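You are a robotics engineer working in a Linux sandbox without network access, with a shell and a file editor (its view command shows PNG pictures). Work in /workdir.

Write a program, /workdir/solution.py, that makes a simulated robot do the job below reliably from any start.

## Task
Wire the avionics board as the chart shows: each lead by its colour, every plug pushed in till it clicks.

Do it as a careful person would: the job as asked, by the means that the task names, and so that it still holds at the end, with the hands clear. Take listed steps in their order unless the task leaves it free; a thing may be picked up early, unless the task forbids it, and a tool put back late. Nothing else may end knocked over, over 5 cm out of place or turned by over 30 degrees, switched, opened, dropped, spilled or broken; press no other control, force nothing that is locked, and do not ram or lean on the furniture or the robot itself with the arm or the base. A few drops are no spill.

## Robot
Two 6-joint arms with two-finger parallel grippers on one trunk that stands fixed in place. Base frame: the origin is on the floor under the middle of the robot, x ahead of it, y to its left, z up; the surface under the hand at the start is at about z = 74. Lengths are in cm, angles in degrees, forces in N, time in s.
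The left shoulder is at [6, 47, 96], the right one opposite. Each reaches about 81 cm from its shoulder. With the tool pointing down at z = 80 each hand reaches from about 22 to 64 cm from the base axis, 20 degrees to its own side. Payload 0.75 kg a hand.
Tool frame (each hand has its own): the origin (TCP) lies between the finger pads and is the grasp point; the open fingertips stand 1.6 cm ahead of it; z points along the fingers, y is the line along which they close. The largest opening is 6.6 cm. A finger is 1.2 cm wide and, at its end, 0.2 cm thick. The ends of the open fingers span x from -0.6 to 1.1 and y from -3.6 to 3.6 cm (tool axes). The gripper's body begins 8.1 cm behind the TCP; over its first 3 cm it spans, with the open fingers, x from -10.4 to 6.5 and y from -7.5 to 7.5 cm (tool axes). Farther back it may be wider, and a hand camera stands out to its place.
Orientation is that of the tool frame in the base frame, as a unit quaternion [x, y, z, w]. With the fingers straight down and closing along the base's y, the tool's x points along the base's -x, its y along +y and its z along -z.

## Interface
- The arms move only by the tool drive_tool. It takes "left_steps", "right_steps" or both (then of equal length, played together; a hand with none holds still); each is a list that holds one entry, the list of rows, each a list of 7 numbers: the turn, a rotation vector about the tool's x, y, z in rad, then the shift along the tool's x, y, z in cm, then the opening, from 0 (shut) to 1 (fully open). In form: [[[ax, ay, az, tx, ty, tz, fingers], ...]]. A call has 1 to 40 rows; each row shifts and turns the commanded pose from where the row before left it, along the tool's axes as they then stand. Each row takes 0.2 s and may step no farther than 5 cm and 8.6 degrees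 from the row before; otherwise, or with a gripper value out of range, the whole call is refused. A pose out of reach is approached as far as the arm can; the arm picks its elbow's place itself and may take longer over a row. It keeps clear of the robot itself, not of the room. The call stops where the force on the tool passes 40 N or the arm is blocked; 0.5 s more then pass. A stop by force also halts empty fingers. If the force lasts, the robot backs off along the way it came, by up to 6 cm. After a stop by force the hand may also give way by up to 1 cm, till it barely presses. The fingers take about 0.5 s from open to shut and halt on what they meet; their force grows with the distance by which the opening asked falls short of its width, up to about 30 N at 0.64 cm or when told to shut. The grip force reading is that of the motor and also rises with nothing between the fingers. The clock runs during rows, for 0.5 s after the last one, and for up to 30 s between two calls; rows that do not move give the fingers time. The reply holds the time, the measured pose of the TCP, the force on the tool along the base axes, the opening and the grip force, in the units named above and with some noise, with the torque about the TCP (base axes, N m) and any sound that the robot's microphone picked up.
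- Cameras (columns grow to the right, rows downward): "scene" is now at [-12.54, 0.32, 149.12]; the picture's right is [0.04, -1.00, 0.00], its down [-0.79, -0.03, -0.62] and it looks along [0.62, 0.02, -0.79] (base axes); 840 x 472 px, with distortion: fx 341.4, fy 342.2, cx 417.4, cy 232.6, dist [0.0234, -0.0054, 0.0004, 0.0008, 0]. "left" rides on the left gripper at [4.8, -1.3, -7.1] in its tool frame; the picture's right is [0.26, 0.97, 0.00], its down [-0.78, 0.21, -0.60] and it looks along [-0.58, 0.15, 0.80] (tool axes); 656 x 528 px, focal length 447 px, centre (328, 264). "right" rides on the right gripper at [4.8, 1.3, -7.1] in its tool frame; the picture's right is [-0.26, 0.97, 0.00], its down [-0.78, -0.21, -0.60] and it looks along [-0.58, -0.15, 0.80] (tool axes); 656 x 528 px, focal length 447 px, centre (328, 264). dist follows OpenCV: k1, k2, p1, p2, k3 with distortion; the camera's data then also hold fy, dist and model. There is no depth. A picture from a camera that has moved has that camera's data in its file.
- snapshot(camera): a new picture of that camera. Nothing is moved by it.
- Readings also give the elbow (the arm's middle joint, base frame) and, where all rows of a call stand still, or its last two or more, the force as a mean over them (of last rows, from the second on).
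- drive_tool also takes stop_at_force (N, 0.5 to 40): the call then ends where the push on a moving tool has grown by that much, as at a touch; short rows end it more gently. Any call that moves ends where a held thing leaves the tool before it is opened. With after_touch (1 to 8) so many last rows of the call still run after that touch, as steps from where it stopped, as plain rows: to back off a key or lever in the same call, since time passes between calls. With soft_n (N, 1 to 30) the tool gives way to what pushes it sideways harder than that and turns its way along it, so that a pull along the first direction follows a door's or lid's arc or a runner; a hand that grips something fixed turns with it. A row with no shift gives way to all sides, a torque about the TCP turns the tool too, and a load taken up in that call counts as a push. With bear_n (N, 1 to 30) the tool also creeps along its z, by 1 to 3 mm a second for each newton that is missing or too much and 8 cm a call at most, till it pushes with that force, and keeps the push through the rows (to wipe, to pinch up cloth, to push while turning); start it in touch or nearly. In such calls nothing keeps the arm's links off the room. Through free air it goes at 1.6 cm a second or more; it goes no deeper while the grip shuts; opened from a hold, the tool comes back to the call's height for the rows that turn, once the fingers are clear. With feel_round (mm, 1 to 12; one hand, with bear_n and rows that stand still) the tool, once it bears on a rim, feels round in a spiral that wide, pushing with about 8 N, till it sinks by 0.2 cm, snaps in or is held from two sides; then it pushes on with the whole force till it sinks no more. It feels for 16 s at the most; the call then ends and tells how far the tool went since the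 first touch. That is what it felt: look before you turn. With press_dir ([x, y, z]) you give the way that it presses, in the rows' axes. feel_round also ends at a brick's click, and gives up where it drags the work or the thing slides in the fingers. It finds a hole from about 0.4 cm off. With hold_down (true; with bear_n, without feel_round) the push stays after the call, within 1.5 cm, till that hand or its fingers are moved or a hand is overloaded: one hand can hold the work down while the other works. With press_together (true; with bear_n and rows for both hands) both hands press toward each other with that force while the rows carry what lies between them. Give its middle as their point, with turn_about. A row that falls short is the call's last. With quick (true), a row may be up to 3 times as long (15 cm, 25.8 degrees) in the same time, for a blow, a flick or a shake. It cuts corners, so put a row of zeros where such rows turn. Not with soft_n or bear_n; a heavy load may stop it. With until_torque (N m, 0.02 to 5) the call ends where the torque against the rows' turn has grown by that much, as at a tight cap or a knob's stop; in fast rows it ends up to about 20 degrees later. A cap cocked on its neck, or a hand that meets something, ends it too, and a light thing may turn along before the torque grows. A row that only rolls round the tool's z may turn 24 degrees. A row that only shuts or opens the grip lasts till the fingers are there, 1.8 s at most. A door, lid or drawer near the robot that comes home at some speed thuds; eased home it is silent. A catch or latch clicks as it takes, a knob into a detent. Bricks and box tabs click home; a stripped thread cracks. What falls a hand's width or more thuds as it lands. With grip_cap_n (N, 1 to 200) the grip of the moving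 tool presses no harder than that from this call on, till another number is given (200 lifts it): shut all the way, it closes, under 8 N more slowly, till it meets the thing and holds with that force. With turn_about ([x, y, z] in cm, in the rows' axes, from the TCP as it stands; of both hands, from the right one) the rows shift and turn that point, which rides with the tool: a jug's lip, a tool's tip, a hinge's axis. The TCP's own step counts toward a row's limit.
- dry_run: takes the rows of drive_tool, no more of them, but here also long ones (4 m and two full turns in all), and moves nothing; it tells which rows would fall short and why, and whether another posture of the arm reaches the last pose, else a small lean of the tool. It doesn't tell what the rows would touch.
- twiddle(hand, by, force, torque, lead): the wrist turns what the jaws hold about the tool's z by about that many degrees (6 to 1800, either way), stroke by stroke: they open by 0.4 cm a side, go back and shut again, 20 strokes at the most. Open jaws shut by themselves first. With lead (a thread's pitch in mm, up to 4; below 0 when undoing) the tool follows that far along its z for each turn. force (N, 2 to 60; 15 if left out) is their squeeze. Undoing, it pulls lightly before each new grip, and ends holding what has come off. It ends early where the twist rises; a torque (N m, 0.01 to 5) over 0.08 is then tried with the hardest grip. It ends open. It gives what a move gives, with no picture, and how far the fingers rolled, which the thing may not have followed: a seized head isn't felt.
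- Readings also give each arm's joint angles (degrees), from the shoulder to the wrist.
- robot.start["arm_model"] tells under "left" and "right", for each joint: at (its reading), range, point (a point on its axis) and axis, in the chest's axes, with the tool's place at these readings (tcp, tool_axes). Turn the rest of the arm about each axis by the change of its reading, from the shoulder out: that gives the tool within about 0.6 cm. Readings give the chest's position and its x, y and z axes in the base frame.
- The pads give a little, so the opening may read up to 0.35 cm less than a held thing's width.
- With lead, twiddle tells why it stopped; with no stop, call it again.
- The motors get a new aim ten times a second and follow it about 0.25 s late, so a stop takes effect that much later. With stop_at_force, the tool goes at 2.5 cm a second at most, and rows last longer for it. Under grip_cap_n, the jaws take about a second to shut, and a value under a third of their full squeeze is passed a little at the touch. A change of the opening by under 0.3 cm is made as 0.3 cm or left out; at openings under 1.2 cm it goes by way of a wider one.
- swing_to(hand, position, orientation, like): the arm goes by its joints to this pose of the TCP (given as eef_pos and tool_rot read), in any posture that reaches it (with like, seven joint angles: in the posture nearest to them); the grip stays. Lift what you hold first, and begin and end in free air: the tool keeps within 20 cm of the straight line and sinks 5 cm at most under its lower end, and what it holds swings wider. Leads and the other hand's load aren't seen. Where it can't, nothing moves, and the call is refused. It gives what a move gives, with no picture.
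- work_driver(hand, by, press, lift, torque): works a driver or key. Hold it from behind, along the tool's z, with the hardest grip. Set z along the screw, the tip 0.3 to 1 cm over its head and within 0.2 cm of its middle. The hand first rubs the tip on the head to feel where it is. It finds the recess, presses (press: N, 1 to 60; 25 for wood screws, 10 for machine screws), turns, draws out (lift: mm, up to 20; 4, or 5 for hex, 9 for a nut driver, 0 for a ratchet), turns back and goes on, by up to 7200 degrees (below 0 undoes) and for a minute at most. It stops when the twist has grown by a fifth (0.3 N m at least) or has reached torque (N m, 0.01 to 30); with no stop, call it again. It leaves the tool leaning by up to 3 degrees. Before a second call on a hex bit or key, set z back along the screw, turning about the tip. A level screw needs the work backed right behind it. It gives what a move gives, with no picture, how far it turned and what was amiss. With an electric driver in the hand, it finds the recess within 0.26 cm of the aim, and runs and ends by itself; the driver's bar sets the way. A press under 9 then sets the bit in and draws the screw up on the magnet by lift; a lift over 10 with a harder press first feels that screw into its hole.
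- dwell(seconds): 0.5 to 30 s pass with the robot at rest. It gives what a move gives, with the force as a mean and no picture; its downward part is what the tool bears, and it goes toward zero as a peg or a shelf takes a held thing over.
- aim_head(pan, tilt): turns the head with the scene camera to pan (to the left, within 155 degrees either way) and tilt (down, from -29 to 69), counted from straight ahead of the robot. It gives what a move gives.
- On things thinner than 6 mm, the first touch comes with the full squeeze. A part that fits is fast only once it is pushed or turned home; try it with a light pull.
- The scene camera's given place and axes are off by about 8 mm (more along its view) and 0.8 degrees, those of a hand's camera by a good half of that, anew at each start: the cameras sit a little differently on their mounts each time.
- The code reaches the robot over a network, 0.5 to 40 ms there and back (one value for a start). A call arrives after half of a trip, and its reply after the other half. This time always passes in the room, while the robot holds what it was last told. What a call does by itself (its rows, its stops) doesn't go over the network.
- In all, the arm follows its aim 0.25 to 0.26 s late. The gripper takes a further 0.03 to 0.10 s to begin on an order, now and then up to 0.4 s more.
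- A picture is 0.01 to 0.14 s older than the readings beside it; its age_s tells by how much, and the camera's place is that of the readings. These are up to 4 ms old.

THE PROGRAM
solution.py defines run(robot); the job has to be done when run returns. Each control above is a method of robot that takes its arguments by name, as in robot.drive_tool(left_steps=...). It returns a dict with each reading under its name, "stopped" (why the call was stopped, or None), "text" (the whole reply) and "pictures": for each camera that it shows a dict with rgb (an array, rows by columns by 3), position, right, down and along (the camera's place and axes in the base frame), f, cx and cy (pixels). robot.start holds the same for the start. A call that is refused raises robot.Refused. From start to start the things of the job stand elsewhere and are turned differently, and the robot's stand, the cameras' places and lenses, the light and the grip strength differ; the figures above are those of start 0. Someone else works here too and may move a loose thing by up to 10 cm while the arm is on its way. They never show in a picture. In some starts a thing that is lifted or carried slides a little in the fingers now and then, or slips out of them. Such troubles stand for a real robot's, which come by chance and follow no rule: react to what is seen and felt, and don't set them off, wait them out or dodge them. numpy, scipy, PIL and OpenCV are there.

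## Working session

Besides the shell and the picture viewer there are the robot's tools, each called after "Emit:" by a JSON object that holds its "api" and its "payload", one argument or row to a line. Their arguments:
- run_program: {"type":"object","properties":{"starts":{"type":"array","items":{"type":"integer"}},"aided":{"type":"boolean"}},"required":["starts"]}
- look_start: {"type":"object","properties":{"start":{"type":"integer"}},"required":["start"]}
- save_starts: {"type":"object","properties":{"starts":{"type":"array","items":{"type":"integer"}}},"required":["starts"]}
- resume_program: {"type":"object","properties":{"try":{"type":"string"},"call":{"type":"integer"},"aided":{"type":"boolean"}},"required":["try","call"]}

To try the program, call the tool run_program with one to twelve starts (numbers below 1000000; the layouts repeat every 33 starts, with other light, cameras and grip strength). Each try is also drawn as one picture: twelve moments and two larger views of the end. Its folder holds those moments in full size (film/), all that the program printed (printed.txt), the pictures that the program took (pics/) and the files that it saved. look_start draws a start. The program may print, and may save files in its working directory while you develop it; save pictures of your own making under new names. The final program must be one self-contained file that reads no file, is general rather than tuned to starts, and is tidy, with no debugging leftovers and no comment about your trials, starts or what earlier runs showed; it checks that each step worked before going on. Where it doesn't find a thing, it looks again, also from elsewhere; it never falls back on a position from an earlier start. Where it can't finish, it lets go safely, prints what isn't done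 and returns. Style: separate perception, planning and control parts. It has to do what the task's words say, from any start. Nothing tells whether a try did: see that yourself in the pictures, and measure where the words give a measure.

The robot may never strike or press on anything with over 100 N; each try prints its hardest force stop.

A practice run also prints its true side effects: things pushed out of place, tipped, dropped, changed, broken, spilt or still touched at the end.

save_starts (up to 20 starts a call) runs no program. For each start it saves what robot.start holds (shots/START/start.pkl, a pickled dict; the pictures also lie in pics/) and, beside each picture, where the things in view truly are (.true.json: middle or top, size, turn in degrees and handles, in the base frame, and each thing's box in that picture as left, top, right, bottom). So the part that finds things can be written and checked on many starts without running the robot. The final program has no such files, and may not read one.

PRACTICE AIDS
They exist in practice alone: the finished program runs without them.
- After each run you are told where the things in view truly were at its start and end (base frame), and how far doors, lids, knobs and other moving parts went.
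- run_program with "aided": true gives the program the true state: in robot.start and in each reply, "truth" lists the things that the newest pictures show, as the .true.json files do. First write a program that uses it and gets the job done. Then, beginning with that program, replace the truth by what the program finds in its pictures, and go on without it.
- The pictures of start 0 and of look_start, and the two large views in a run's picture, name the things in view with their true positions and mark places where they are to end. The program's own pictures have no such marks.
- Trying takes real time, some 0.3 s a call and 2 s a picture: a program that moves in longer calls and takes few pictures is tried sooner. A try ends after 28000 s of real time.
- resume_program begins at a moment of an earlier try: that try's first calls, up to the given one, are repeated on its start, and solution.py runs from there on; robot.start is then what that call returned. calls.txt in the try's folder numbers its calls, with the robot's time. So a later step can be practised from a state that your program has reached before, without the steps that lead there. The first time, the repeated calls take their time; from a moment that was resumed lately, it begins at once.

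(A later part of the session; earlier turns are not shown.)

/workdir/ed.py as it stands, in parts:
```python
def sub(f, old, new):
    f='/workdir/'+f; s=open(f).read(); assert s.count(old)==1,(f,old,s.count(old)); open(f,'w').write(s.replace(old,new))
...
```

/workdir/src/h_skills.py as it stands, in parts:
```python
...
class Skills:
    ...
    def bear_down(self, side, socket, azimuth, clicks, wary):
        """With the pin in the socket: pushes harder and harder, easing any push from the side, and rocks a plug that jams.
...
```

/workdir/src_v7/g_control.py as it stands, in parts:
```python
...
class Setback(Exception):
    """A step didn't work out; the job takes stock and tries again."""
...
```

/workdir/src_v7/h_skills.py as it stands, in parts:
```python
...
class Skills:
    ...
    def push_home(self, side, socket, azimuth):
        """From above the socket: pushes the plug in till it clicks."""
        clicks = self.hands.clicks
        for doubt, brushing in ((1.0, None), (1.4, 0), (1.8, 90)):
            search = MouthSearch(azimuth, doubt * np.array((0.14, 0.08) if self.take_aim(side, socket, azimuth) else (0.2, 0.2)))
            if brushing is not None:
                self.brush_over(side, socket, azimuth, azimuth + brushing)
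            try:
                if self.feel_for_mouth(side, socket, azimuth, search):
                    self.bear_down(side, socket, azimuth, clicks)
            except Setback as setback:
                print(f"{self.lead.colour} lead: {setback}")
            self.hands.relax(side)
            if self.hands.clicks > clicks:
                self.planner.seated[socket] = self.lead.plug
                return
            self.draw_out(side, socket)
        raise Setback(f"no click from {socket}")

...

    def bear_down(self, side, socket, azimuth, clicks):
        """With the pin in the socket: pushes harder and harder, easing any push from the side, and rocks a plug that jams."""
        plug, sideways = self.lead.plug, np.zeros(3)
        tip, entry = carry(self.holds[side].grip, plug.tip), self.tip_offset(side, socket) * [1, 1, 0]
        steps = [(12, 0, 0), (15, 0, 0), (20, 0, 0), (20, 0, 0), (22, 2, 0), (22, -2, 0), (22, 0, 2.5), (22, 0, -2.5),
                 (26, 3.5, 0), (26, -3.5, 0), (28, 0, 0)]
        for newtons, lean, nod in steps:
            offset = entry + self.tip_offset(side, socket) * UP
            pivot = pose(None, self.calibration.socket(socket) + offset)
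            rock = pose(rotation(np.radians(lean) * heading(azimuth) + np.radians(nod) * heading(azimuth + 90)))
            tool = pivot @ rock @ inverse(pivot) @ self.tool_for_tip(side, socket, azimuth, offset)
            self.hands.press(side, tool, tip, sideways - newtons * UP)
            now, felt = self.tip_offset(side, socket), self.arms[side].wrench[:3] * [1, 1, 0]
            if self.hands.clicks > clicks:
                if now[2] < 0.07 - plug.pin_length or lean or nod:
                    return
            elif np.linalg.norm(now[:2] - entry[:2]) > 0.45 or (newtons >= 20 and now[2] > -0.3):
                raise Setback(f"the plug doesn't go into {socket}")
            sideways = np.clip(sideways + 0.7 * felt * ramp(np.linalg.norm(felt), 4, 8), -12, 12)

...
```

```bash
cd /workdir && cat src/h_skills.py
```

```text
# =============================================================================
# Skills: looking about, taking hold, pushing home
# =============================================================================

@dataclass
class Hold:
    """How a hand has its end of the lead.

    That is the plug's pose in the tool's frame, whether it has only the cord, by how many degrees the far plug
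    turned out to be twisted when it hung free, and whether the plug has shifted too far to be pushed home.
    """
    grip: np.ndarray
    by_cord: bool = False
    twist: float = 0.0
    spoilt: bool = False

    @property
    def across(self):
        return abs(self.grip[1, 0]) > 0.7

    def cord_end(self):
        return PINCH if self.by_cord else carry(self.grip, CORD_END)

    def free_length(self):
        return CORD_LENGTH - (CORD_END[2] - CORD_GRIP[2]) * self.by_cord

    def width(self, plug):
        return CORD_WIDTH if self.by_cord else plug.thickness if self.across else plug.width

    def overhang(self):
        """How far the fingertips stand out past the plug's shoulder, where they would meet the socket first."""
        return carry(inverse(self.grip), np.vstack(finger_parts(0)) * [1, 0, 1])[:, 2].max()

    def upright_tool(self, cord_end, azimuth):
        """The tool's pose that has the plug point down, with the cord leaving the hold at a place."""
        axes = upright((0, 0, 0), azimuth) @ inverse(pose(frame_along(self.grip[:3, 2], [0, 1, 0]), self.grip[:3, 3]))
        return shifted(axes, cord_end - carry(axes, self.cord_end()))


def facing(plug_pose, azimuth):
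    """A round plug's pose, rolled to suit a hand that comes along the azimuth."""
    return pose(frame_along(plug_pose[:3, 2], heading(azimuth + 90)), plug_pose[:3, 3])


def flipped(plug_pose):
    return plug_pose @ pose(rotation(np.pi * UP))


class Skills:
    """The single steps of the job. Each checks its own outcome and raises Setback if it failed."""

    def __init__(self, robot):
        self.robot, self.hands = robot, Hands(robot)
        self.calibration, self.arms = self.hands.calibration, self.hands.arms
        self.planner, self.lead, self.holds = None, None, {}

    # ---- getting about

    def stance_now(self, side):
        tool, arm = self.hands.tool(side), self.arms[side]
        return Stance(side, tool, arm.q, self.planner.balls(side, tool, arm.q, arm.gap), 0.0)

    def anchors(self):
        return [self.calibration.socket(name) - CORD_END for name in self.lead.sockets if name in self.planner.seated]

    def overstretch(self, tools):
        if not self.holds:
            return 0
        ends = [carry(tools[side], hold.cord_end()) for side, hold in self.holds.items()] + self.anchors()
        length = min(hold.free_length() for hold in self.holds.values())
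        return max((np.linalg.norm(a - b) - (length - 2) for a, b in permutations(ends, 2)), default=0)

    def detours(self, sides):
        """Readings with the hands above the board, each to its own side."""
        board = self.calibration.board()[:3, 3]
        for height, back, azimuth in product((20, 13), (4, 10), (60, 30)):
            stances = [self.planner.stance(side, pose(tool_axes(-azimuth * OUTWARD[side], 40), board + [-back, 7.5 * OUTWARD[side], height]), 2)
                       for side in sides]
            if all(stance.cost < np.inf for stance in stances):
                yield {stance.side: stance.q for stance in stances}

    def travel(self, tools, **options):
        """Takes hands to true poses by a free way."""
        goals = {side: self.hands.readings_for(side, tool) for side, tool in tools.items()}
        goals = {side: q for side, q in goals.items() if abs(q - self.arms[side].q).max() > np.radians(1.5)}
        if not goals:
            return
        legs = self.planner.route({side: arm.q for side, arm in self.arms.items()}, goals,
                                  {side: arm.gap for side, arm in self.arms.items()}, self.overstretch, self.detours(goals))
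        if legs is None:
            raise Setback("no free way for the " + " and the ".join(goals) + " hand")
        for ends, lift in legs:
            self.hands.sweep(ends, lift, **options)
            self.check_holds()

    @staticmethod
    def rest_pose(side):
        return pose(tool_axes(-25 * OUTWARD[side], 0), (30, 36 * OUTWARD[side], 100))

    def rest(self, *sides):
        self.travel({side: self.rest_pose(side) for side in sides})

    def viewing(self, side, target, axes, distance, dip=0.0):
        """Tool pose from which the camera sees a target at a distance, dip degrees under the picture's middle."""
        spot = carry(self.calibration.mount(side), distance * np.array([0, -np.sin(np.radians(dip)), np.cos(np.radians(dip))]))
        return pose(axes, target - axes @ spot)

    # ---- the board

    def find_board(self):
        for pan, tilt in ((0, 50), (-10, 44), (8, 56)):
            self.hands.absorb(self.robot.aim_head(pan=pan, tilt=tilt))
            picture = Picture(self.hands.snapshot("scene"))
            found = locate_board(picture, USUAL_TABLE_Z)
            if found is not None:
                self.calibration.place_board(found[0], found[1], USUAL_TABLE_Z + SOCKET_HEIGHT, found[2])
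                return locate_table(picture, USUAL_TABLE_Z)
        raise Setback("the board is not to be seen")

    def measure_mount(self, side):
        for turn in (0, 25, -25, 50):
            if turn:
                self.travel({side: self.rest_pose(side) @ pose(rotation(UP * np.radians(turn)))})
            found = fit_fingers(Picture(self.hands.snapshot(side)), self.calibration.mounts[side], self.arms[side].gap)
            if found:
                return self.calibration.place_camera(side, *found)
        raise Setback(f"the {side} camera doesn't show its fingertips")

    def study_board(self, side):
        """Looks at the board from several sides, which calibrates the arm."""
        middle, views, gains = self.calibration.board()[:3, 3], 0, []
        radial = azimuth_of(middle - self.arms[side].chain.shoulder)
        for turn, tilt, distance, dip in ((0, -5, 30, 0), (50, -15, 24, 0), (40, 42, 22, 16), (-35, 42, 22, 16), (-30, 5, 22, 0)):
            axes = tool_axes(radial + turn * OUTWARD[side], tilt)
            stance = best_stance(
                self.planner.stance(side, self.viewing(side, middle + [-back, aside * OUTWARD[side], 0], axes, distance, dip), FULL_GAP)
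                for back in (0, 3) for aside in (2, 6, 10))
            if stance:
                self.travel({side: stance.tool})
                picture = self.hands.look(side)
                if self.calibration.observe(side, self.arms[side].q, picture, self.planner.free_sockets(), dark_spots(picture), 5):
                    views += 1
                    gains.append(colour_gains(picture, self.calibration.board()))
        gains = [g for g in gains if g is not None]
        if views < 3 or not gains:
            raise Setback(f"the {side} camera doesn't show the sockets")
        self.hands.gains[side] = self.hands.gains[side] * np.median(gains, 0)

    def get_ready(self):
        for side in SIDES:
            self.arms[side].opening = 1.0
        self.hands.sweep({side: self.hands.readings_for(side, self.rest_pose(side)) for side in SIDES}, lift=3)
        self.planner = Planner(self.calibration, self.find_board())
        for side in SIDES:
            self.measure_mount(side)
            self.study_board(side)
            self.rest(side)

    # ---- taking a lead from the table

    def survey(self, side, x, aside):
        """A picture from above of a place on the table, aside from the board's middle; None if the arm can't take one."""
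        target = np.array([x, self.calibration.board()[1, 3] + OUTWARD[side] * aside, self.planner.table_z])
        stance = best_stance(
            self.planner.stance(side, self.viewing(side, target, tool_axes(turn * OUTWARD[side], tilt), 36), FULL_GAP)
            for turn in (10, -10, -30) for tilt in (-30, -20, -10, 0, 10))
        if stance is None:
            return None
        self.arms[side].opening = 1.0
        self.travel({side: stance.tool, OTHER[side]: self.rest_pose(OTHER[side])})
        return self.hands.look(side)

    def level_tool(self, plug_pose, grip, floor_z):
        """The tool's pose above a lying plug for a grip, with the fingertips clear of the floor."""
        tool = min((T @ inverse(grip) for T in (plug_pose, flipped(plug_pose))), key=lambda T: T[2, 2])
        return shifted(tool, UP * max(0.0, floor_z + 0.08 - carry(tool, np.vstack(finger_parts(0)))[:, 2].min()))

    def table_grasps(self, side, sighting, shift=0.0, rise=0.0):
        """Costed ways to take a lying plug, shift nearer its pin and rise higher than usual: the grip and the tool's pose."""
        plug, on_edge = self.lead.plug, lies_on_edge(self.lead.plug, sighting.pose)
        lying = lying_pose(sighting.middle, sighting.pose[:3, 2], on_edge)
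        for slant, extra in ((SLANT, 0), (70, 16), (90, 14), (110, 18)):
            grip = grip_pose((PLUG_GRIP if slant == SLANT else MIDDLE) + [0, 0, shift], slant, on_edge)
            tool = self.level_tool(lying, grip, sighting.middle[2] - (plug.width if on_edge else plug.thickness) / 2 + rise)
            cost = extra + sum(self.planner.stance(side, shifted(tool, UP * up), plug.width + 1.3).cost for up in (0, 6)) / 2
            yield cost, shifted(grip, (lying[:3, 3] - (tool @ grip)[:3, 3]) @ tool[:3, :3]), tool

    def look_down_on(self, side, sighting, height, margin, doubt):
        """Brings the open hand to a height over a lying plug. Gives its picture, and where the plug lies in that."""
        grasp = cheapest(self.table_grasps(side, sighting))
        if grasp is None:
            raise Setback("the plug lies out of reach")
        self.arms[side].opening = (self.lead.plug.width + 2 * margin) / FULL_GAP
        if height > 3:
            self.travel({side: shifted(grasp[2], UP * height), OTHER[side]: self.rest_pose(OTHER[side])})
        else:
            self.hands.move(side, shifted(grasp[2], UP * height))
        picture, wider = self.hands.look(side), lying_doubt(lies_on_edge(self.lead.plug, sighting.pose), 0.5, 1.2, 16, 10)
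        seen = find_plug(picture, self.lead, Sighting(sighting.pose, doubt), [wider], 0.68)
        if seen is None:
            raise Setback("the plug isn't where it was")
        return picture, seen

    def take_from_table(self, side, sighting):
        on_edge = lies_on_edge(self.lead.plug, sighting.pose)
        height_doubt, lean_doubt = (0.25, 3) if floor_depth(self.calibration.board(), sighting.middle) == SOCKET_HEIGHT else (0.8, 10)
        picture, rough = self.look_down_on(side, sighting, 6, 1.25, lying_doubt(on_edge, height_doubt, 1.2, 8, lean_doubt))
        shift, margin, rise = clear_grip(picture, self.lead, rough)
        _, fine = self.look_down_on(side, rough, 2, FINGER_MARGIN, lying_doubt(on_edge, 0.15, 0.3, 4, 3))
        _, grip, tool = cheapest(self.table_grasps(side, fine, shift, rise)) or cheapest(self.table_grasps(side, rough))
        if margin < FINGER_MARGIN:
            self.hands.set_gap(side, self.lead.plug.width + 2 * margin)
        self.hands.settle(side, shifted(tool, UP * 1.2), PINCH, 0.3 * margin, 2)
        self.hands.move(side, tool, speed=5)
        if self.arms[side].wrench[2] < TOUCH:
            self.hands.settle(side, tool, PINCH, 0.2, 1)
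        self.close_on(side, Hold(inverse(self.hands.tool(side)) @ tool @ grip))
        self.hands.move(side, shifted(self.hands.tool(side), UP * 6), speed=6)
        self.measure_hold(side, self.hands.look(side))

    # ---- what is in hand

    def new_holds(self, by_cord=False):
        if by_cord:
            return [Hold(grip_pose(CORD_GRIP, CORD_SLANT), by_cord)]
        return [Hold(grip_pose(PLUG_GRIP, SLANT, across)) for across in ([False] if self.lead.plug.round else [False, True])]

    def has_hold(self, side, hold):
        width = hold.width(self.lead.plug)
        return width - (0.33 if hold.by_cord else 0.3) < self.arms[side].gap < width + (0.15 if hold.by_cord else 0.02)

    def forget_lost_holds(self):
        """Gives the hands whose fingers have closed on nothing since they took hold."""
        lost = [side for side, hold in self.holds.items()
                if self.arms[side].gap < hold.width(self.lead.plug) - (0.33 if hold.by_cord else 0.45)]
        for side in lost:
            del self.holds[side]
        return lost

    def check_holds(self):
        for side in self.forget_lost_holds():
            raise Setback(f"the lead has slipped from the {side} hand")

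    def close_on(self, side, hold):
        """Shuts a hand. A flat plug may turn between the fingers as they meet it."""
        hold.grip[1, 3] = 0
        self.hands.set_gap(side, 0)
        for result in (hold, Hold(hold.grip @ pose(rotation(UP * np.pi / 2)), hold.by_cord)):
            if self.has_hold(side, result):
                self.holds[side] = result
                return
        gap = self.arms[side].gap
        self.hands.set_gap(side, self.lead.plug.width + 1.3)
        raise Setback(f"the {side} fingers closed to {gap:.2f} cm")

    def measure_hold(self, side, picture, least=0.55):
        """Updates where the plug sits in the fingers. Tells whether the picture showed it."""
        self.check_holds()
        hold, tool = self.holds[side], self.hands.tool(side)
        square = pose(frame_along(hold.grip[:3, 2] * [1, 0, 1], [0, 1, 0]), hold.grip[:3, 3] * [1, 0, 1])
        if hold.across:
            square = square @ pose(rotation(UP * np.pi / 2))
        doubts = [spread((0.04, shift, shift), (turn, 1.5, 1.5)) if hold.across else spread((shift, 0.04, shift), (1.5, turn, 1.5))
                  for shift, turn in ((0.25, 4), (0.4, 12), (0.8, 28))]
        seen = find_plug(picture, self.lead, Sighting(tool @ square, doubts[0]), doubts[1:], least)
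        if seen:
            hold.grip = inverse(tool) @ seen.pose
        return seen is not None

    @staticmethod
    def drawn_back(tool, share=1.0):
        return shifted(tool, share * (1.5 * UP - 3.5 * tool[:3, 2]))

    def back_off(self, side):
        """Draws an empty hand back along its fingers, so that cords slip off them, till it is over those on the board."""
        tool, other = self.drawn_back(self.hands.tool(side)), self.stance_now(OTHER[side])
        self.hands.move(side, tool, speed=10)
        if tool[2, 3] < self.calibration.board()[2, 3] + 9:
            ways = [shifted(tool, up * UP - back * tool[:3, 2]) for up, back in ((3, 4.5), (4.5, 2.5), (6, 0))]
            best = cheapest((self.planner.stance(side, way, 2, [other]).cost + 4 * k, way) for k, way in enumerate(ways))
            if best:
                self.hands.move(side, best[1], speed=12)

    def let_go(self, side):
        hold = self.holds.pop(side)
        self.hands.set_gap(side, hold.width(self.lead.plug) + (2 if hold.by_cord else 0.8))
< truncated lines 288-458 >
...({keeper: shifted(high, [0, 7 * OUTWARD[keeper], -level]), side: shifted(low, [0, 7 * OUTWARD[side], level])})
        self.travel({keeper: high, side: low}, speed=12)
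        self.let_go(side)

    # ---- plugging in

    def seatings(self, side, socket, grip, seated):
        """Stances with a plug in this grip home in the socket. It costs if other plugs would hide that from the camera."""
        board, mouth = azimuth_of(self.calibration.board()[:3, 0]), self.calibration.socket(socket)
        if self.lead.plug.round:
            grip = pose(frame_along(grip[:3, 2], [0, 1, 0]), grip[:3, 3])
        gap = Hold(grip).width(self.lead.plug) + 0.5
        for azimuth in range(-100, 101, 10) if self.lead.plug.round else (0, 180):
            stance = self.planner.stance(side, upright(mouth, board + azimuth) @ inverse(grip), gap, seated=seated)
            eye = (stance.tool @ self.calibration.mount(side))[:3, 3] + 2 * UP
            sight = np.column_stack([np.linspace(mouth, eye, 16), np.zeros(16)])
            yield replace(stance, cost=stance.cost + 6 * ramp(gap_between(sight, self.planner.plug_balls(seated)), 0.8, 0))

    def waiting_places(self, side, holds, working):
        """Costed poses in which a hand keeps its end near while the other works in the given stance."""
        hold, now = holds[side], self.hands.tool(side)[:3, 3]
        others = [working] + [self.planner.stance(working.side, shifted(working.tool, up * UP - back * working.tool[:3, 2]), 2)
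                              for up, back in ((7, 0), (1.5, 3.5), (4.5, 8))]
        anchor = carry(working.tool, holds[working.side].cord_end())
        rings = ((12, 8), (9, 11)) if hold.by_cord else ((14, 6), (12, 10))
        for bearing, (radius, height), azimuth in product(range(30, 211, 30), rings, range(-10, 111, 30)):
            place = anchor + radius * heading(bearing * OUTWARD[side]) + height * UP
            stance = self.planner.stance(side, hold.upright_tool(place, -azimuth * OUTWARD[side]), 1.2, others)
            yield stance.cost + 0.05 * np.linalg.norm(place - now), stance.tool

    def go_to_work(self, working, hold, tool):
        """Brings a hand to a pose near its working stance, and the other to rest or, with its end, to a place to wait."""
        side, other = working.side, OTHER[working.side]
        if other not in self.holds:
            return self.travel({side: tool, other: self.rest_pose(other)}, speed=15)
        places = sorted(self.waiting_places(other, {**self.holds, side: hold}, working), key=first)
        if places[0][0] == np.inf:
            raise Setback("no room for the other hand")
        self.travel({side: tool, other: places[0][1]}, speed=15)

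    def plug_in(self, side, socket):
        working = best_stance(self.seatings(side, socket, self.holds[side].grip, self.planner.seated))
        if working is None:
            raise Setback(f"the {side} hand can't get at {socket}")
        self.go_to_work(working, self.holds[side], shifted(working.tool, 7 * UP))
        self.push_home(side, socket, azimuth_of((working.tool @ self.holds[side].grip)[:3, 1]) - 90)
        self.let_go(side)
        self.rest(side)

    def tip_offset(self, side, socket):
        """Where the held plug's tip is, seen from the socket's mouth."""
        return carry(self.hands.tool(side) @ self.holds[side].grip, self.lead.plug.tip) - self.calibration.socket(socket)

    def tool_for_tip(self, side, socket, azimuth, offset):
        """The tool's pose with the held plug upright and its tip at an offset from the socket's mouth."""
        shoulder = self.calibration.socket(socket) + offset + self.lead.plug.tip
        return upright(shoulder, azimuth) @ inverse(self.holds[side].grip)

    def sight_socket(self, side, socket, picture):
        """Corrects the arm's calibration by a socket's mouth. Tells whether the picture showed it."""
        mouth = find_mouth(picture, self.lead.plug, self.calibration.board() @ pose(None, [*SOCKETS[socket], 0]))
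        return mouth is not None and self.calibration.observe(side, self.arms[side].q, picture, [socket], mouth[None], 1) > 0

    def take_aim(self, side, socket, azimuth):
        """Brings the plug just over the socket, and sees where both truly are. Tells whether the socket showed."""
        plug, plug_shown, socket_shown = self.lead.plug, False, False
        for height, aside in ((0.9, 0), (1.6, 1.0), (1.6, -1.0), (5, 0), (9, 0)):
            if plug_shown and (socket_shown or height > 2):
                break
            self.hands.move(side, self.tool_for_tip(side, socket, azimuth, height * UP + aside * heading(azimuth + 90)), speed=10)
            picture = self.hands.look(side)
            plug_shown = plug_shown or self.measure_hold(side, picture, 0.75 if height < 2 else 0.55)
            socket_shown = socket_shown or (height < 2 and self.sight_socket(side, socket, picture))
        home = self.planner.stance(side, self.tool_for_tip(side, socket, azimuth, 0.3 * UP - plug.tip), plug.width)
        if not plug_shown or home.cost == np.inf or self.holds[side].overhang() > 0:
            self.holds[side].spoilt = True
            raise Setback("the plug has shifted in the fingers")
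        if np.linalg.norm(self.tip_offset(side, socket) - 0.9 * UP) > 0.8:
            self.hands.move(side, self.tool_for_tip(side, socket, azimuth, 0.9 * UP), speed=10)
        return socket_shown

    def push_home(self, side, socket, azimuth):
        """From above the socket: pushes the plug in till it clicks."""
        clicks = self.hands.clicks
        for doubt, brushing in ((1.0, None), (1.4, 0), (1.8, 90)):
            search = MouthSearch(azimuth, doubt * np.array((0.14, 0.08) if self.take_aim(side, socket, azimuth) else (0.2, 0.2)))
            if brushing is not None:
                self.brush_over(side, socket, azimuth, azimuth + brushing)
            try:
                if self.feel_for_mouth(side, socket, azimuth, search):
                    self.bear_down(side, socket, azimuth, clicks, brushing is None)
            except Setback as setback:
                print(f"{self.lead.colour} lead: {setback}")
            self.hands.relax(side)
            if self.hands.clicks > clicks:
                self.planner.seated[socket] = self.lead.plug
                return
            self.draw_out(side, socket)
        raise Setback(f"no click from {socket}")

    def brush_over(self, side, socket, azimuth, bearing):
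        """Draws the pin low along the mouth's edge, which pushes away a cord that lies on the socket."""
        tip = carry(self.holds[side].grip, self.lead.plug.tip)
        tools = [self.tool_for_tip(side, socket, azimuth, along * heading(bearing) + 0.5 * heading(bearing + 90) + height * UP)
                 for along, height in ((-1.2, 1.5), (-1.2, 0.1), (1.3, 0.1), (0.8, 1.5))]
        if all(self.planner.stance(side, tool, self.arms[side].gap).cost < np.inf for tool in tools):
            for tool in tools:
                self.hands.settle(side, tool, tip, 0.15, 2)

    def feel_for_mouth(self, side, socket, azimuth, search):
        """Sets the pin down where the mouth is likeliest to be, again and again. Tells whether it has sunk in."""
        tip, drift = carry(self.holds[side].grip, self.lead.plug.tip), np.zeros(3)
        for _ in range(6):
            aim = search.best() - drift
            self.hands.settle(side, self.tool_for_tip(side, socket, azimuth, aim + 0.3 * UP), tip, 0.12)
            self.hands.press(side, self.tool_for_tip(side, socket, azimuth, aim - 0.1 * UP), tip, -6 * UP)
            landed = self.tip_offset(side, socket)
            self.hands.press(side, self.tool_for_tip(side, socket, azimuth, landed), tip, -11 * UP)
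            pushed = self.tip_offset(side, socket)
            if pushed[2] < np.clip(landed[2] - 0.1, -0.18, -0.05):
                return True
            search.missed(pushed)
            drift += 0.5 * (landed - aim - drift) * [1, 1, 0]
            self.draw_out(side, socket, 0.6)
        return False

    def bear_down(self, side, socket, azimuth, clicks, wary):
        """With the pin in the socket: pushes harder and harder, easing any push from the side, and rocks a plug that jams.

        If wary, it doesn't force a plug that stops a cord's thickness short of home.
        """
        plug, sideways = self.lead.plug, np.zeros(3)
        tip, entry = carry(self.holds[side].grip, plug.tip), self.tip_offset(side, socket) * [1, 1, 0]
        steps = [(12, 0, 0), (15, 0, 0), (20, 0, 0), (20, 0, 0), (22, 2, 0), (22, -2, 0), (22, 0, 2.5), (22, 0, -2.5),
                 (26, 3.5, 0), (26, -3.5, 0), (28, 0, 0)]
        for newtons, lean, nod in steps:
            offset = entry + self.tip_offset(side, socket) * UP
            pivot = pose(None, self.calibration.socket(socket) + offset)
            rock = pose(rotation(np.radians(lean) * heading(azimuth) + np.radians(nod) * heading(azimuth + 90)))
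            tool = pivot @ rock @ inverse(pivot) @ self.tool_for_tip(side, socket, azimuth, offset)
            self.hands.press(side, tool, tip, sideways - newtons * UP)
            now, felt = self.tip_offset(side, socket), self.arms[side].wrench[:3] * [1, 1, 0]
            if self.hands.clicks > clicks:
                if now[2] < 0.07 - plug.pin_length or lean or nod:
                    return
            elif np.linalg.norm(now[:2] - entry[:2]) > 0.45 or (newtons >= 20 and now[2] > -0.3):
                raise Setback(f"the plug doesn't go into {socket}")
            elif wary and newtons >= 20 and 0.05 < now[2] + plug.pin_length < 0.22 and abs(now[2] - offset[2]) < 0.06:
                raise Setback(f"something lies under the plug at {socket}")
            sideways = np.clip(sideways + 0.7 * felt * ramp(np.linalg.norm(felt), 4, 8), -12, 12)

    def draw_out(self, side, socket, height=2.0):
        """Pulls the held plug straight up, rocking it if need be, till its tip is at a height over the socket."""
        start, tip = self.hands.tool(side), carry(self.holds[side].grip, self.lead.plug.tip)
        for newtons, lean in ((5, 0), (10, 0), (15, 0), (18, 2), (18, -2), (22, 0), (26, 3), (26, -3), (32, 0)):
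            if self.tip_offset(side, socket)[2] < -0.1:
                rock = pose(rotation(np.radians(lean) * np.cross(self.holds[side].grip[:3, 2], [0, 1, 0])))
                tool = shifted(start, (self.hands.tool(side) - start)[:3, 3] * UP) @ pose(None, tip) @ rock @ pose(None, -tip)
                self.hands.press(side, tool, tip, newtons * UP)
        self.hands.relax(side)
        self.check_holds()
        if self.tip_offset(side, socket)[2] < -0.25:
            raise Setback(f"the plug is stuck in {socket}")
        self.hands.move(side, shifted(self.hands.tool(side), max(0.2, height - self.tip_offset(side, socket)[2]) * UP), speed=8)

    def unplug(self, socket, hold, working):
        """Takes a seated plug in the given stance and pulls it out."""
        side, plug = working.side, self.lead.plug
        self.arms[side].opening = (hold.width(plug) + 1) / FULL_GAP
        self.go_to_work(working, hold, self.drawn_back(working.tool, 1.3))
        self.hands.move(side, self.drawn_back(working.tool, 0.6), speed=10)
        seen = find_plug(self.hands.look(side), self.lead, Sighting(working.tool @ hold.grip, spread(0.2, 1.5)))
        if seen is None:
            raise Setback(f"the plug in {socket} is not to be seen")
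        tool = shifted(working.tool, seen.middle - carry(working.tool @ hold.grip, MIDDLE))
        self.hands.settle(side, tool, PINCH, 0.12)
        self.close_on(side, Hold(inverse(self.hands.tool(side)) @ tool @ hold.grip))
        try:
            self.draw_out(side, socket)
        except Setback:
            if side in self.holds:
                self.hands.relax(side)
                self.let_go(side)
            raise
        del self.planner.seated[socket]
        self.hands.move(side, shifted(self.hands.tool(side), 4 * UP), speed=10)
        self.measure_hold(side, self.hands.look(side))

    # ---- looking the work over, and giving up

    def open_holes(self, side):
        """The sockets that show empty from above though a plug has clicked in them."""
        board = self.calibration.board()[:3, 3]
        stance = best_stance(
            self.planner.stance(side, self.viewing(side, board + [0, 5 * OUTWARD[side], 0], tool_axes(-turn * OUTWARD[side], tilt), 30, 12), FULL_GAP)
            for turn in (0, 20, 40) for tilt in (-10, 5))
        if stance is None:
            return []
        self.arms[side].opening = 1.0
        self.travel({side: stance.tool})
        picture, empty = self.hands.look(side), []
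        self.rest(side)
        spots = picture.on_level(dark_spots(picture), board[2])
        for lead, name in ((lead, name) for lead in CHART for name in lead.sockets if name in self.planner.seated):
            mouth = self.calibration.socket(name)
            if (np.linalg.norm(spots - mouth, axis=1) < 0.5).any() and shows_bare(picture, self.calibration.board(), name):
                if find_plug(picture, lead, Sighting(upright(mouth, 0), spread(0.3, 2))) is None:
                    empty.append(name)
        return empty

    def laying_ways(self, side):
        """Costed ways to put a held end down: the tool's poses, from above to the last."""
        hold, board, anchors = self.holds[side], self.calibration.board(), self.anchors()
        if anchors:
            places = [(anchors[0] + 11 * heading(bearing), bearing) for bearing in range(0, 360, 30)]
        else:
            places = [(np.array([x, board[1, 3] + aside * OUTWARD[side], 0]), 180) for x in (30, 35) for aside in (27, 33, 39)]
        for (place, bearing), turn, height in product(places, range(-150, 181, 30), (0.8, 2, 5)):
            floor_z = board[2, 3] - floor_depth(board, place)
            last = self.level_tool(lying_pose((*place[:2], floor_z + height), heading(bearing + turn), hold.across), hold.grip, floor_z)
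            raised = pose(tool_axes(azimuth_of(last[:3, 1]) - 90, 10), last[:3, 3] + [17, 0, 20])
            way = [shifted(last, 5 * UP), last] if anchors else [shifted(raised, 9 * UP), raised, last]
            cost = self.planner.stance(side, last, 3).cost + 3 * last[2, 3] + abs(turn) / 15
            if cost < np.inf:
                yield cost + self.planner.stance(side, way[0], 3).cost / 2, way

    def lay_down(self):
        """Lays the lead out on the mat, away from its edge; or, with one end seated, lowers the other. Then lets go."""
        if len(self.holds) == 2:
            self.release_end(min(SIDES, key=lambda side: self.hands.tool(side)[2, 3]))
        for side in list(self.holds):
            self.rest(OTHER[side])
            best = cheapest(self.laying_ways(side))
            if best:
                self.travel({side: best[1][0]}, speed=15, smooth=True)
                for tool in best[1][1:]:
                    self.hands.move(side, tool, speed=8)
            self.let_go(side)
```

```bash
cd /workdir && python - <<'E'
from ed import *
f='src/h_skills.py'
sub(f,"self.bear_down(side, socket, azimuth, clicks, brushing is None)","self.bear_down(side, socket, azimuth, clicks)")
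sub(f,'''    def bear_down(self, side, socket, azimuth, clicks, wary):
        """With the pin in the socket: pushes harder and harder, easing any push from the side, and rocks a plug that jams.

        If wary, it doesn't force a plug that stops a cord's thickness short of home.
        """
''','''    def bear_down(self, side, socket, azimuth, clicks):
        """With the pin in the socket: pushes harder and harder, easing any push from the side, and rocks a plug that jams."""
''')
sub(f,'''            elif wary and newtons >= 20 and 0.05 < now[2] + plug.pin_length < 0.22 and abs(now[2] - offset[2]) < 0.06:
                raise Setback(f"something lies under the plug at {socket}")
''','')
E
sed -n 286,460p src/h_skills.py; cat full.py; grep -n "wrap\|hook" dbg.py | head -40
```

```text
        hold = self.holds.pop(side)
        self.hands.set_gap(side, hold.width(self.lead.plug) + (2 if hold.by_cord else 0.8))
        self.back_off(side)

    # ---- from hand to hand

    def loose_plug(self, tool, hold):
        """Where the plug should hang that is neither held nor seated: the far one, or the one under a hold on the cord."""
        plug = tool @ hold.grip
        middle = carry(plug, MIDDLE) if self.anchors() else hanging_from(carry(tool, hold.cord_end()), -plug[:3, 2], hold.free_length())
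        return upright(middle + UP * MIDDLE[2], azimuth_of(plug[:3, 1]) - 90 + hold.twist)

    def hanging_grasps(self, side, plug_pose, wanted, others, azimuths):
        """Stances in which a hand would have a hanging plug by the wanted hold."""
        any_side = self.lead.plug.round or wanted.by_cord
        for plug in [facing(plug_pose, a) for a in azimuths] if any_side else [plug_pose, flipped(plug_pose)]:
            tool = plug @ inverse(wanted.grip)
            stance = self.planner.stance(side, tool, 4, others)
            if stance.cost < np.inf:
                stance.cost += self.planner.stance(side, self.stand_off(tool, 8), 4, others).cost / 2
            yield stance

    @staticmethod
    def stand_off(tool, distance):
        return shifted(tool, distance * (0.25 * UP - unit(tool[:3, 2] * [1, 1, 0])))

    def offering_poses(self, holder):
        """Tool poses that have the loose plug hang over the board."""
        hold, board, anchors = self.holds[holder], self.calibration.board()[:3, 3], self.anchors()
        if anchors:
            for bearing, (radius, height), azimuth in product(range(90, 271, 30), ((9, 10), (5, 12)), range(20, 121, 20)):
                yield hold.upright_tool(anchors[0] + radius * heading(bearing) + height * UP, -azimuth * OUTWARD[holder])
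        else:
            for back, aside, azimuth in product((4, 9), (-5, 2, 9), range(-20, 101, 20)):
                axes = pose(tool_axes(-azimuth * OUTWARD[holder], 30))
                place = np.array([max(30, board[0] - back), board[1] + aside, board[2] + 15])
                yield shifted(axes, place - carry(self.loose_plug(axes, hold), MIDDLE))

    def entanglement(self, grasp, holding_tool):
        """Cost of taking a plug with the cord from the seated end near the hand, or running back under it."""
        cost = 0.0
        for anchor in self.anchors():
            cord = np.column_stack([np.linspace(anchor, holding_tool[:3, 3], 8)[:6], np.zeros(6)])
            bearing = angle_between((anchor - grasp.tool[:3, 3]) * [1, 1, 0], grasp.tool[:3, 2] * [1, 1, 0])
            cost += 2 * ramp(gap_between(grasp.balls, cord), 3, -1) + 10 * ramp(bearing, 100, 150)
        return cost

    def meeting(self, holder, wanted):
        """Tool poses for the hand that has the lead, and for the other on the loose plug by one of the costed holds."""
        hold, taker, options = self.holds[holder], OTHER[holder], []
        azimuths = -OUTWARD[taker] * np.arange(0, 101, 20)
        for tool in self.offering_poses(holder):
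            stance = self.planner.stance(holder, tool, hold.width(self.lead.plug))
            if stance.cost < 15:
                options += [(cost + stance.cost + grasp.cost + self.entanglement(grasp, tool), tool, grasp.tool)
                            for cost, new in wanted
                            for grasp in self.hanging_grasps(taker, self.loose_plug(tool, hold), new, [stance], azimuths)
                            if grasp.cost < np.inf]
        best = cheapest(options)
        if best is None:
            raise Setback("no place to pass the lead")
        return best[1:]

    def hoist(self, side, goal):
        """Lifts the lead to the goal's height, as near above where it lies as the arm can."""
        now = self.hands.tool(side)
        back = -(now @ self.holds[side].grip)[:3, 2] * [1, 1, 0]
        options = []
        for ahead, share, tilt in product((0, 8, 16), (0, 0.3, 0.6), (0, 15, 30)):
            place = (1 - share) * (now[:3, 3] + ahead * back) + share * goal[:3, 3]
            tool = pose(tool_axes(azimuth_of(now[:3, 1]) - 90, tilt), (*place[:2], goal[2, 3]))
            options.append((self.planner.stance(side, tool, 1.2).cost + 10 * share - 0.1 * ahead, tool))
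        best = cheapest(options)
        if best:
            self.travel({side: best[1]}, speed=12, smooth=True)

    def pass_loose_plug(self, holder, wanted):
        """Lets the loose plug hang from one hand, and takes it with the other by one of the costed holds.

        A cord turns in the fingers, so the first meeting under such a hold is laid out for the plug facing any way.
        """
        taker, hold = OTHER[holder], self.holds[holder]
        for sought in ([(0, new) for new in self.new_holds()] if hold.by_cord else wanted, wanted, wanted):
            high, low = self.meeting(holder, sought)
            if self.hands.tool(holder)[2, 3] < high[2, 3] - 8:
                self.hoist(holder, high)
            self.travel({holder: high}, speed=20, smooth=True)
            foreseen = self.loose_plug(self.hands.tool(holder), hold)
            doubt = spread(0.9, (8, 8, 50)) if self.anchors() else spread((1.3, 1.3, 0.8), (5, 5, 30))
            seen = self.spot_hanging(taker, Sighting(foreseen, doubt), low)
            if not self.lead.plug.round:
                hold.twist += (azimuth_of(seen.pose[:3, 1]) - azimuth_of(foreseen[:3, 1]) + 90) % 180 - 90
            stances = [(cost, new, self.grasp_for(taker, seen, new, low, (0, -20, 20))) for cost, new in wanted]
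            best = cheapest((cost + stance.cost, new, stance.tool) for cost, new, stance in stances if stance)
            if best and best[0] < min(map(first, wanted)) + 20:
                return self.take_hanging(taker, seen, *best[1:])
            self.rest(taker)
        raise Setback("the plug hangs out of reach")

    def grasp_for(self, side, seen, wanted, tool, turns=(0,)):
        """The best stance for taking a hanging plug; a round one from about where this tool pose is."""
        azimuths = azimuth_of(tool[:3, 2]) + np.array(turns)
        straight = upright(seen.middle + UP * MIDDLE[2], azimuth_of(seen.pose[:3, 1]) - 90)
        options = [replace(stance, cost=stance.cost + 0.3 * angle_between(plug[:3, 2], seen.pose[:3, 2])
                           + 0.03 * angle_between(stance.tool[:3, 2], tool[:3, 2]))
                   for plug in (seen.pose, blend(seen.pose, straight, 0.5))
                   for stance in self.hanging_grasps(side, plug, wanted, [self.stance_now(OTHER[side])], azimuths)]
        return best_stance(options)

    def vantage(self, side, middle, azimuth):
        """A tool pose from which a hanging plug shows from above, and against the mat if may be; or None."""
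        board, holder, options = self.calibration.board(), self.stance_now(OTHER[side]), []
        for turn, (tilt, distance) in product(range(-60, 61, 20), ((25, 23), (35, 22), (15, 27))):
            tool = self.viewing(side, middle, tool_axes(azimuth + turn, tilt), distance, 14)
            sight = middle - (tool @ self.calibration.mount(side))[:3, 3]
            ground = [middle + sight * (board[2, 3] - depth - middle[2]) / sight[2] for depth in (-2, 0, 2, 4)]
            bright = sum(floor_depth(board, place) == 0 or not 22 < place[0] < board[0, 3] + 16 for place in ground)
            options.append((self.planner.stance(side, tool, FULL_GAP, [holder]).cost + 2 * bright + 0.04 * abs(turn), tool))
        return (cheapest(options) or (0, None))[1]

    def spot_hanging(self, side, expected, tool):
        """Finds the free end, from the side and from above; a flat plug's turn shows best from above."""
        views = [self.stand_off(tool, 10), self.vantage(side, expected.middle, azimuth_of(tool[:3, 2]))]
        for view in views if self.lead.plug.round else views[::-1]:
            if view is not None:
                self.arms[side].opening = 1.0
                self.travel({side: view})
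                seen = self.watch_hanging(side, expected, [spread(1.6, (16, 16, 30)), spread(1.6, (35, 35, 30))], 0.8, 0.66)
                if seen:
                    return seen
        raise Setback("the hanging plug is not to be seen")

    def watch_hanging(self, side, expected, widenings, tolerance, least):
        """A sighting of a hanging plug that agrees with the one before, so that it has stopped swinging; or None."""
        last, misses = expected if expected.mark else None, 0
        for pause in (0.5, 1.3, 0.8, 2.2, 1.7, 3.1, 2.5, 3.5):
            self.check_holds()
            seen = find_plug(self.hands.look(side), self.lead, expected, widenings[:1 + misses], least)
            if seen and last and np.linalg.norm(seen.middle - last.middle) < tolerance:
                return seen
            last, misses = seen or last, misses + (seen is None)
            if misses == 2:
                return None
            self.hands.wait(pause)
        raise Setback("the hanging plug doesn't come to rest")

    def take_hanging(self, side, seen, wanted, tool):
        """Closes in on a hanging plug, or on its cord, from near this tool pose, and takes it."""
        sink = UP * (CORD_GRIP[2] - PLUG_GRIP[2]) * wanted.by_cord
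        self.arms[side].opening = 4 / FULL_GAP
        self.travel({side: shifted(self.stand_off(tool, 9), sink)})
        for distance, tolerance in ((4.5, 0.7), (0, 0.45))[:1 if wanted.by_cord else 2]:
            self.hands.move(side, shifted(self.stand_off(tool, distance), sink), speed=12)
            expected = Sighting(seen.pose, 4 * seen.covariance + spread(0.3, (2, 2, 6)), seen.mark)
            seen = self.watch_hanging(side, expected, [spread(0.9, (12, 12, 25))], tolerance, 0.6) or expected
            stance = self.grasp_for(side, seen, wanted, tool)
            if not seen.mark or stance is None or angle_between(stance.tool[:3, 2], tool[:3, 2]) > 50:
                raise Setback("the hanging plug is not where it can be taken")
            tool = stance.tool
        self.hands.settle(side, tool, PINCH, 0.2, 3)
        self.close_on(side, Hold(inverse(self.hands.tool(side)) @ tool @ wanted.grip, wanted.by_cord))
        if not wanted.by_cord:
            self.measure_hold(side, self.hands.look(side))

    def release_end(self, side):
        """With the lead in both hands, brings one hand under the other and lets its end hang."""
        keeper, hold = OTHER[side], self.holds[side]
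        high, low = self.meeting(keeper, [(0, Hold(grip_pose(CORD_GRIP, SLANT), by_cord=True))])
        end = carry(self.loose_plug(high, self.holds[keeper]), CORD_END)
        low = shifted(low, end - carry(low, hold.cord_end()))
        if self.hands.tool(side)[2, 3] > self.hands.tool(keeper)[2, 3] - 8:
            level = (high[2, 3] - low[2, 3]) / 2
            self.travel({keeper: shifted(high, [0, 7 * OUTWARD[keeper], -level]), side: shifted(low, [0, 7 * OUTWARD[side], level])})
        self.travel({keeper: high, side: low}, speed=12)
        self.let_go(side)
def run(robot):
    k = Job(Spy(robot)); t0 = time.time()
    try:
        k.get_ready(); say('board', k.calibration.state[:4], 'wall', k.planner.wall_y)
        k.wire_all()
        say('UNFINISHED', [l.colour for l in k.unfinished()])
    except Exception: say(traceback.format_exc())
    finally: dump(k); say('real', time.time() - t0)
2:# ---- debugging hooks (development only)
```

```bash
cd /workdir && cat src/i_job.py
```

```text
# =============================================================================
# The job
# =============================================================================

@dataclass
class Plan:
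    """Which hand plugs into which socket first, and how each hand has to hold the lead for that."""
    cost: float
    side: str
    socket: str
    holds: dict


@dataclass
class Pick:
    """A hand that can take a lying plug, and the lead that lies across its cord, if any."""
    cost: float
    side: str
    sighting: Sighting
    cover: Lead


class Job(Skills):
    """Decides each next step from what is in the hands and in the sockets.

    Where one hand has to do both ends, the other keeps the second by its cord for that hand to take over.
    That is a gamble if the plug must then hang one particular way round.
    """
    NEW_GRIP_COST, TAKE_OVER_COST, GAMBLE_COST, SWAP_COST, FAIR_GRASP_COST = 25, 12, 8, 2, 30
    MOST_STEPS, MOST_SETBACKS = 40, 10
    # Places to look for a lead, nearest first: x, and the distance aside from the board's middle.
    LOOKOUTS = (((39, 27), (39, 40)), ((27, 22), (27, 42), (54, 27), (54, 44)), ((28, 6), (42, 8), (40, 54)))

    def __init__(self, robot):
        super().__init__(robot)
        self.surveys, self.failed_grasps = {}, []
        self.stalls = self.restarts = 0
        self.failures = dict.fromkeys(CHART, 0)

    def open_sockets(self):
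        return [name for name in self.lead.sockets if name not in self.planner.seated]

    # ---- choosing

    def possible_holds(self, side, new):
        """Costed holds: the new ones that the hand could take, and the one of their kind that it has."""
        present = self.holds.get(side)
        kept = [(0, present)] if present and present.by_cord == new[0].by_cord and not present.spoilt else []
        return kept + [(self.NEW_GRIP_COST * bool(present), hold) for hold in new]

    def fitting_holds(self, side, socket, seated):
        """The new holds with which a hand can get at a socket, each with its cost."""
        options = [self.easiest_seating(side, socket, [(0, new)], seated)[:2] for new in self.new_holds()]
        return [option for option in options if option[0] < np.inf]

    def easiest_seating(self, side, socket, holds, seated):
        """The cheapest of the costed holds for a socket: cost, hold and stance."""
        options = ((cost + stance.cost, hold, stance) for cost, hold in holds for stance in self.seatings(side, socket, hold.grip, seated))
        return cheapest(options) or (np.inf, None, None)

    def plan(self):
        options = []
        lower = min(SIDES, key=lambda side: self.hands.tool(side)[2, 3] if side in self.holds else 0)
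        for (socket, second), side in product(permutations(self.lead.sockets), SIDES):
            other, then = OTHER[side], {**self.planner.seated, socket: self.lead.plug}
            cost, hold, stance = self.easiest_seating(side, socket, self.possible_holds(side, self.new_holds()), self.planner.seated)
            if stance is None:
                continue
            cost += self.SWAP_COST * (side != lower)
            shared = self.easiest_seating(other, second, self.possible_holds(other, self.new_holds()), then)[:2]
            again = self.fitting_holds(side, second, then) if shared[0] > self.TAKE_OVER_COST else []
            gamble = self.GAMBLE_COST * (1 + 4 * self.restarts) * (len(again) < len(self.new_holds()))
            alone = [(self.TAKE_OVER_COST + gamble + more + extra, cord)
                     for more, _ in again for extra, cord in self.possible_holds(other, self.new_holds(by_cord=True))]
            options += [(cost + more, stance, socket, {side: hold, other: helping}) for more, helping in (shared, *alone)]
        best = Plan(np.inf, None, None, None)
        for cost, stance, socket, holds in sorted(options, key=first):
            if cost < best.cost:
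                cost += min(waiting for waiting, _ in self.waiting_places(OTHER[stance.side], holds, stance))
                if cost < best.cost:
                    best = Plan(cost, stance.side, socket, holds)
        if best.cost == np.inf:
            raise Setback("the hands can't get at the sockets")
        return best

    def lying_options(self, picture):
        for sighting in lying_plugs(picture, self.lead, self.calibration.board()):
            run, cover = follow_cord(picture, self.lead, sighting)
            failures = sum(np.linalg.norm(place - sighting.middle) < 2 for place in self.failed_grasps)
            doubt = 40 * ramp(sighting.mark, 0.9, 0.6) + 12 * ramp(clutter(picture, self.lead, sighting), 0.15, 0.3) + 12 * failures
            doubt += 6 * ramp(run, 20, 5) if cover else 25 * ramp(run, 6, 3)
            for side in SIDES:
                cost = doubt + min(grasp[0] for grasp in self.table_grasps(side, sighting))
                yield Pick(cost, side, sighting, cover if sighting.mark > 0.85 else None)

    def search(self):
        """The ways to pick the lead up, cheapest first. It looks farther afield only while none is fair."""
        picks = []
        for places in self.LOOKOUTS:
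            for lookout in product(SIDES, places):
                if lookout not in self.surveys:
                    self.surveys[lookout] = self.survey(lookout[0], *lookout[1])
                if self.surveys[lookout] is not None:
                    picks += self.lying_options(self.surveys[lookout])
            picks.sort(key=lambda pick: pick.cost)
            if picks and picks[0].cost < self.FAIR_GRASP_COST:
                break
        return picks

    def goes_first(self, cover):
        """A lead with round plugs rolls far when one is drawn from under it, so it is taken before that one."""
        return cover.plug.round and not self.failures[cover] and not any(name in self.planner.seated for name in cover.sockets)

    def fetch(self, passed=()):
        """Finds the lead, or turns to one that lies across it, and takes the plug that is easiest to get at."""
        picks = self.search()
        for pick in picks:
            if pick.cover and pick.cover not in passed and self.goes_first(pick.cover):
                passed, self.lead = (*passed, self.lead), pick.cover
                return self.fetch(passed)
        if not picks or picks[0].cost == np.inf:
            raise Setback("the lead lies out of reach" if picks else "the lead is not to be seen")
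        self.surveys = {lookout: picture for lookout, picture in self.surveys.items() if lookout[0] != picks[0].side}
        self.failed_grasps.append(picks[0].sighting.middle)
        self.take_from_table(picks[0].side, picks[0].sighting)

    # ---- doing

    def start_afresh(self):
        """Pulls out the end that is seated, to have the whole lead in hand again."""
        socket = next(name for name in self.lead.sockets if name in self.planner.seated)
        others = {name: plug for name, plug in self.planner.seated.items() if name != socket}
        best = cheapest(self.easiest_seating(side, socket, [(0, new) for new in self.new_holds()], others)
                        for side in SIDES if side not in self.holds)
        if best is None:
            return self.lay_down() if self.holds else self.give_up()
        self.restarts += 1
        self.unplug(socket, *best[1:])

    @staticmethod
    def give_up():
        raise Setback("the hands can't get at the sockets")

    def finish_second_end(self, socket):
        """With one end seated. A hand that has only the cord passes the plug under its fingers to the other."""
        for side, hold in self.holds.items():
            if hold.by_cord and OTHER[side] in self.holds:
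                self.let_go(side)
                return self.rest(side)
        for side, hold in self.holds.items():
            if self.stalls < 3 and hold.by_cord:
                wanted = self.fitting_holds(OTHER[side], socket, self.planner.seated)
                if wanted:
                    return self.pass_loose_plug(side, wanted)
            elif self.stalls < 3 and not hold.spoilt and self.easiest_seating(side, socket, [(0, hold)], self.planner.seated)[1]:
                return self.plug_in(side, socket)
        self.start_afresh()

    def next_step(self):
        self.check_holds()
        sockets = self.open_sockets()
        if len(sockets) == 1:
            return self.finish_second_end(sockets[0])
        if not self.holds:
            return self.fetch()
        plan = self.plan()
        if len(self.holds) == 1:
            holder = next(iter(self.holds))
            return self.lay_down() if self.stalls > 3 else self.pass_loose_plug(holder, [(0, plan.holds[OTHER[holder]])])
        for side in reversed(list(self.holds)):
            if plan.holds[side] is not self.holds[side] or (self.stalls > 2 and side == plan.side):
                return self.release_end(side)
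        self.plug_in(plan.side, plan.socket)

    def recover(self):
        """Takes the push off, and gets the empty hands out of the way."""
        self.surveys.clear()
        for side in SIDES:
            self.hands.relax(side)
        self.forget_lost_holds()
        for side in SIDES:
            if side not in self.holds:
                self.hands.set_gap(side, max(self.arms[side].gap, 2))
                if self.hands.tool(side)[2, 3] < self.rest_pose(side)[2, 3] - 3:
                    self.back_off(side)
                self.rest(side)

    def wire(self, lead):
        """Plugs in both ends of a lead, or of one that has to go before it."""
        self.lead, self.failed_grasps = lead, []
        self.stalls, self.restarts, setbacks, shaken = 0, 0, 0, False
        for _ in range(self.MOST_STEPS):
            self.planner.whim = min(6, 2 * self.stalls)
            try:
                if shaken:
                    shaken = False
                    self.recover()
                if not self.open_sockets() or setbacks > self.MOST_SETBACKS or (self.stalls > 4 and not self.holds):
                    break
                self.next_step()
                self.stalls = 0
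            except Setback as setback:
                print(f"{self.lead.colour} lead: {setback}")
                self.stalls, setbacks, shaken = self.stalls + 1, setbacks + 1, True
        self.empty_hands()
        self.failures[self.lead] += bool(self.open_sockets())

    def empty_hands(self):
        self.planner.whim = 0
        try:
            self.lay_down()
        except Setback:
            for side in self.holds:
                self.hands.set_gap(side, 3)
            self.holds.clear()

    def unfinished(self):
        return [lead for lead in CHART if any(name not in self.planner.seated for name in lead.sockets)]

    def look_over(self):
        """Clears the hands away, and forgets the plugs that turn out to be no longer in their sockets."""
        try:
            self.recover()
            for side in SIDES:
                for name in self.open_holes(side):
                    del self.planner.seated[name]
        except Setback as setback:
            print(f"Looking the board over: {setback}")

    def wire_all(self):
        """Takes the leads in their order. One that is heard to come out is put right at once, one that fails at the end."""
        for _ in range(2 * len(CHART)):
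            leads, pops = [lead for lead in self.unfinished() if self.failures[lead] < 2], self.hands.pops
            if not leads:
                return
            self.wire(min(leads, key=self.failures.get))
            if self.hands.pops > pops or len(leads) == 1:
                self.look_over()


def run(robot):
    job = Job(robot)
    for _ in range(3):
        try:
            job.get_ready()
            break
        except Setback as setback:
            print(f"Getting ready: {setback}")
    else:
        print("Not done: no lead is plugged in.")
        return
    job.wire_all()
    for lead in job.unfinished():
        print(f"Not done: the {lead.colour} lead.")
```

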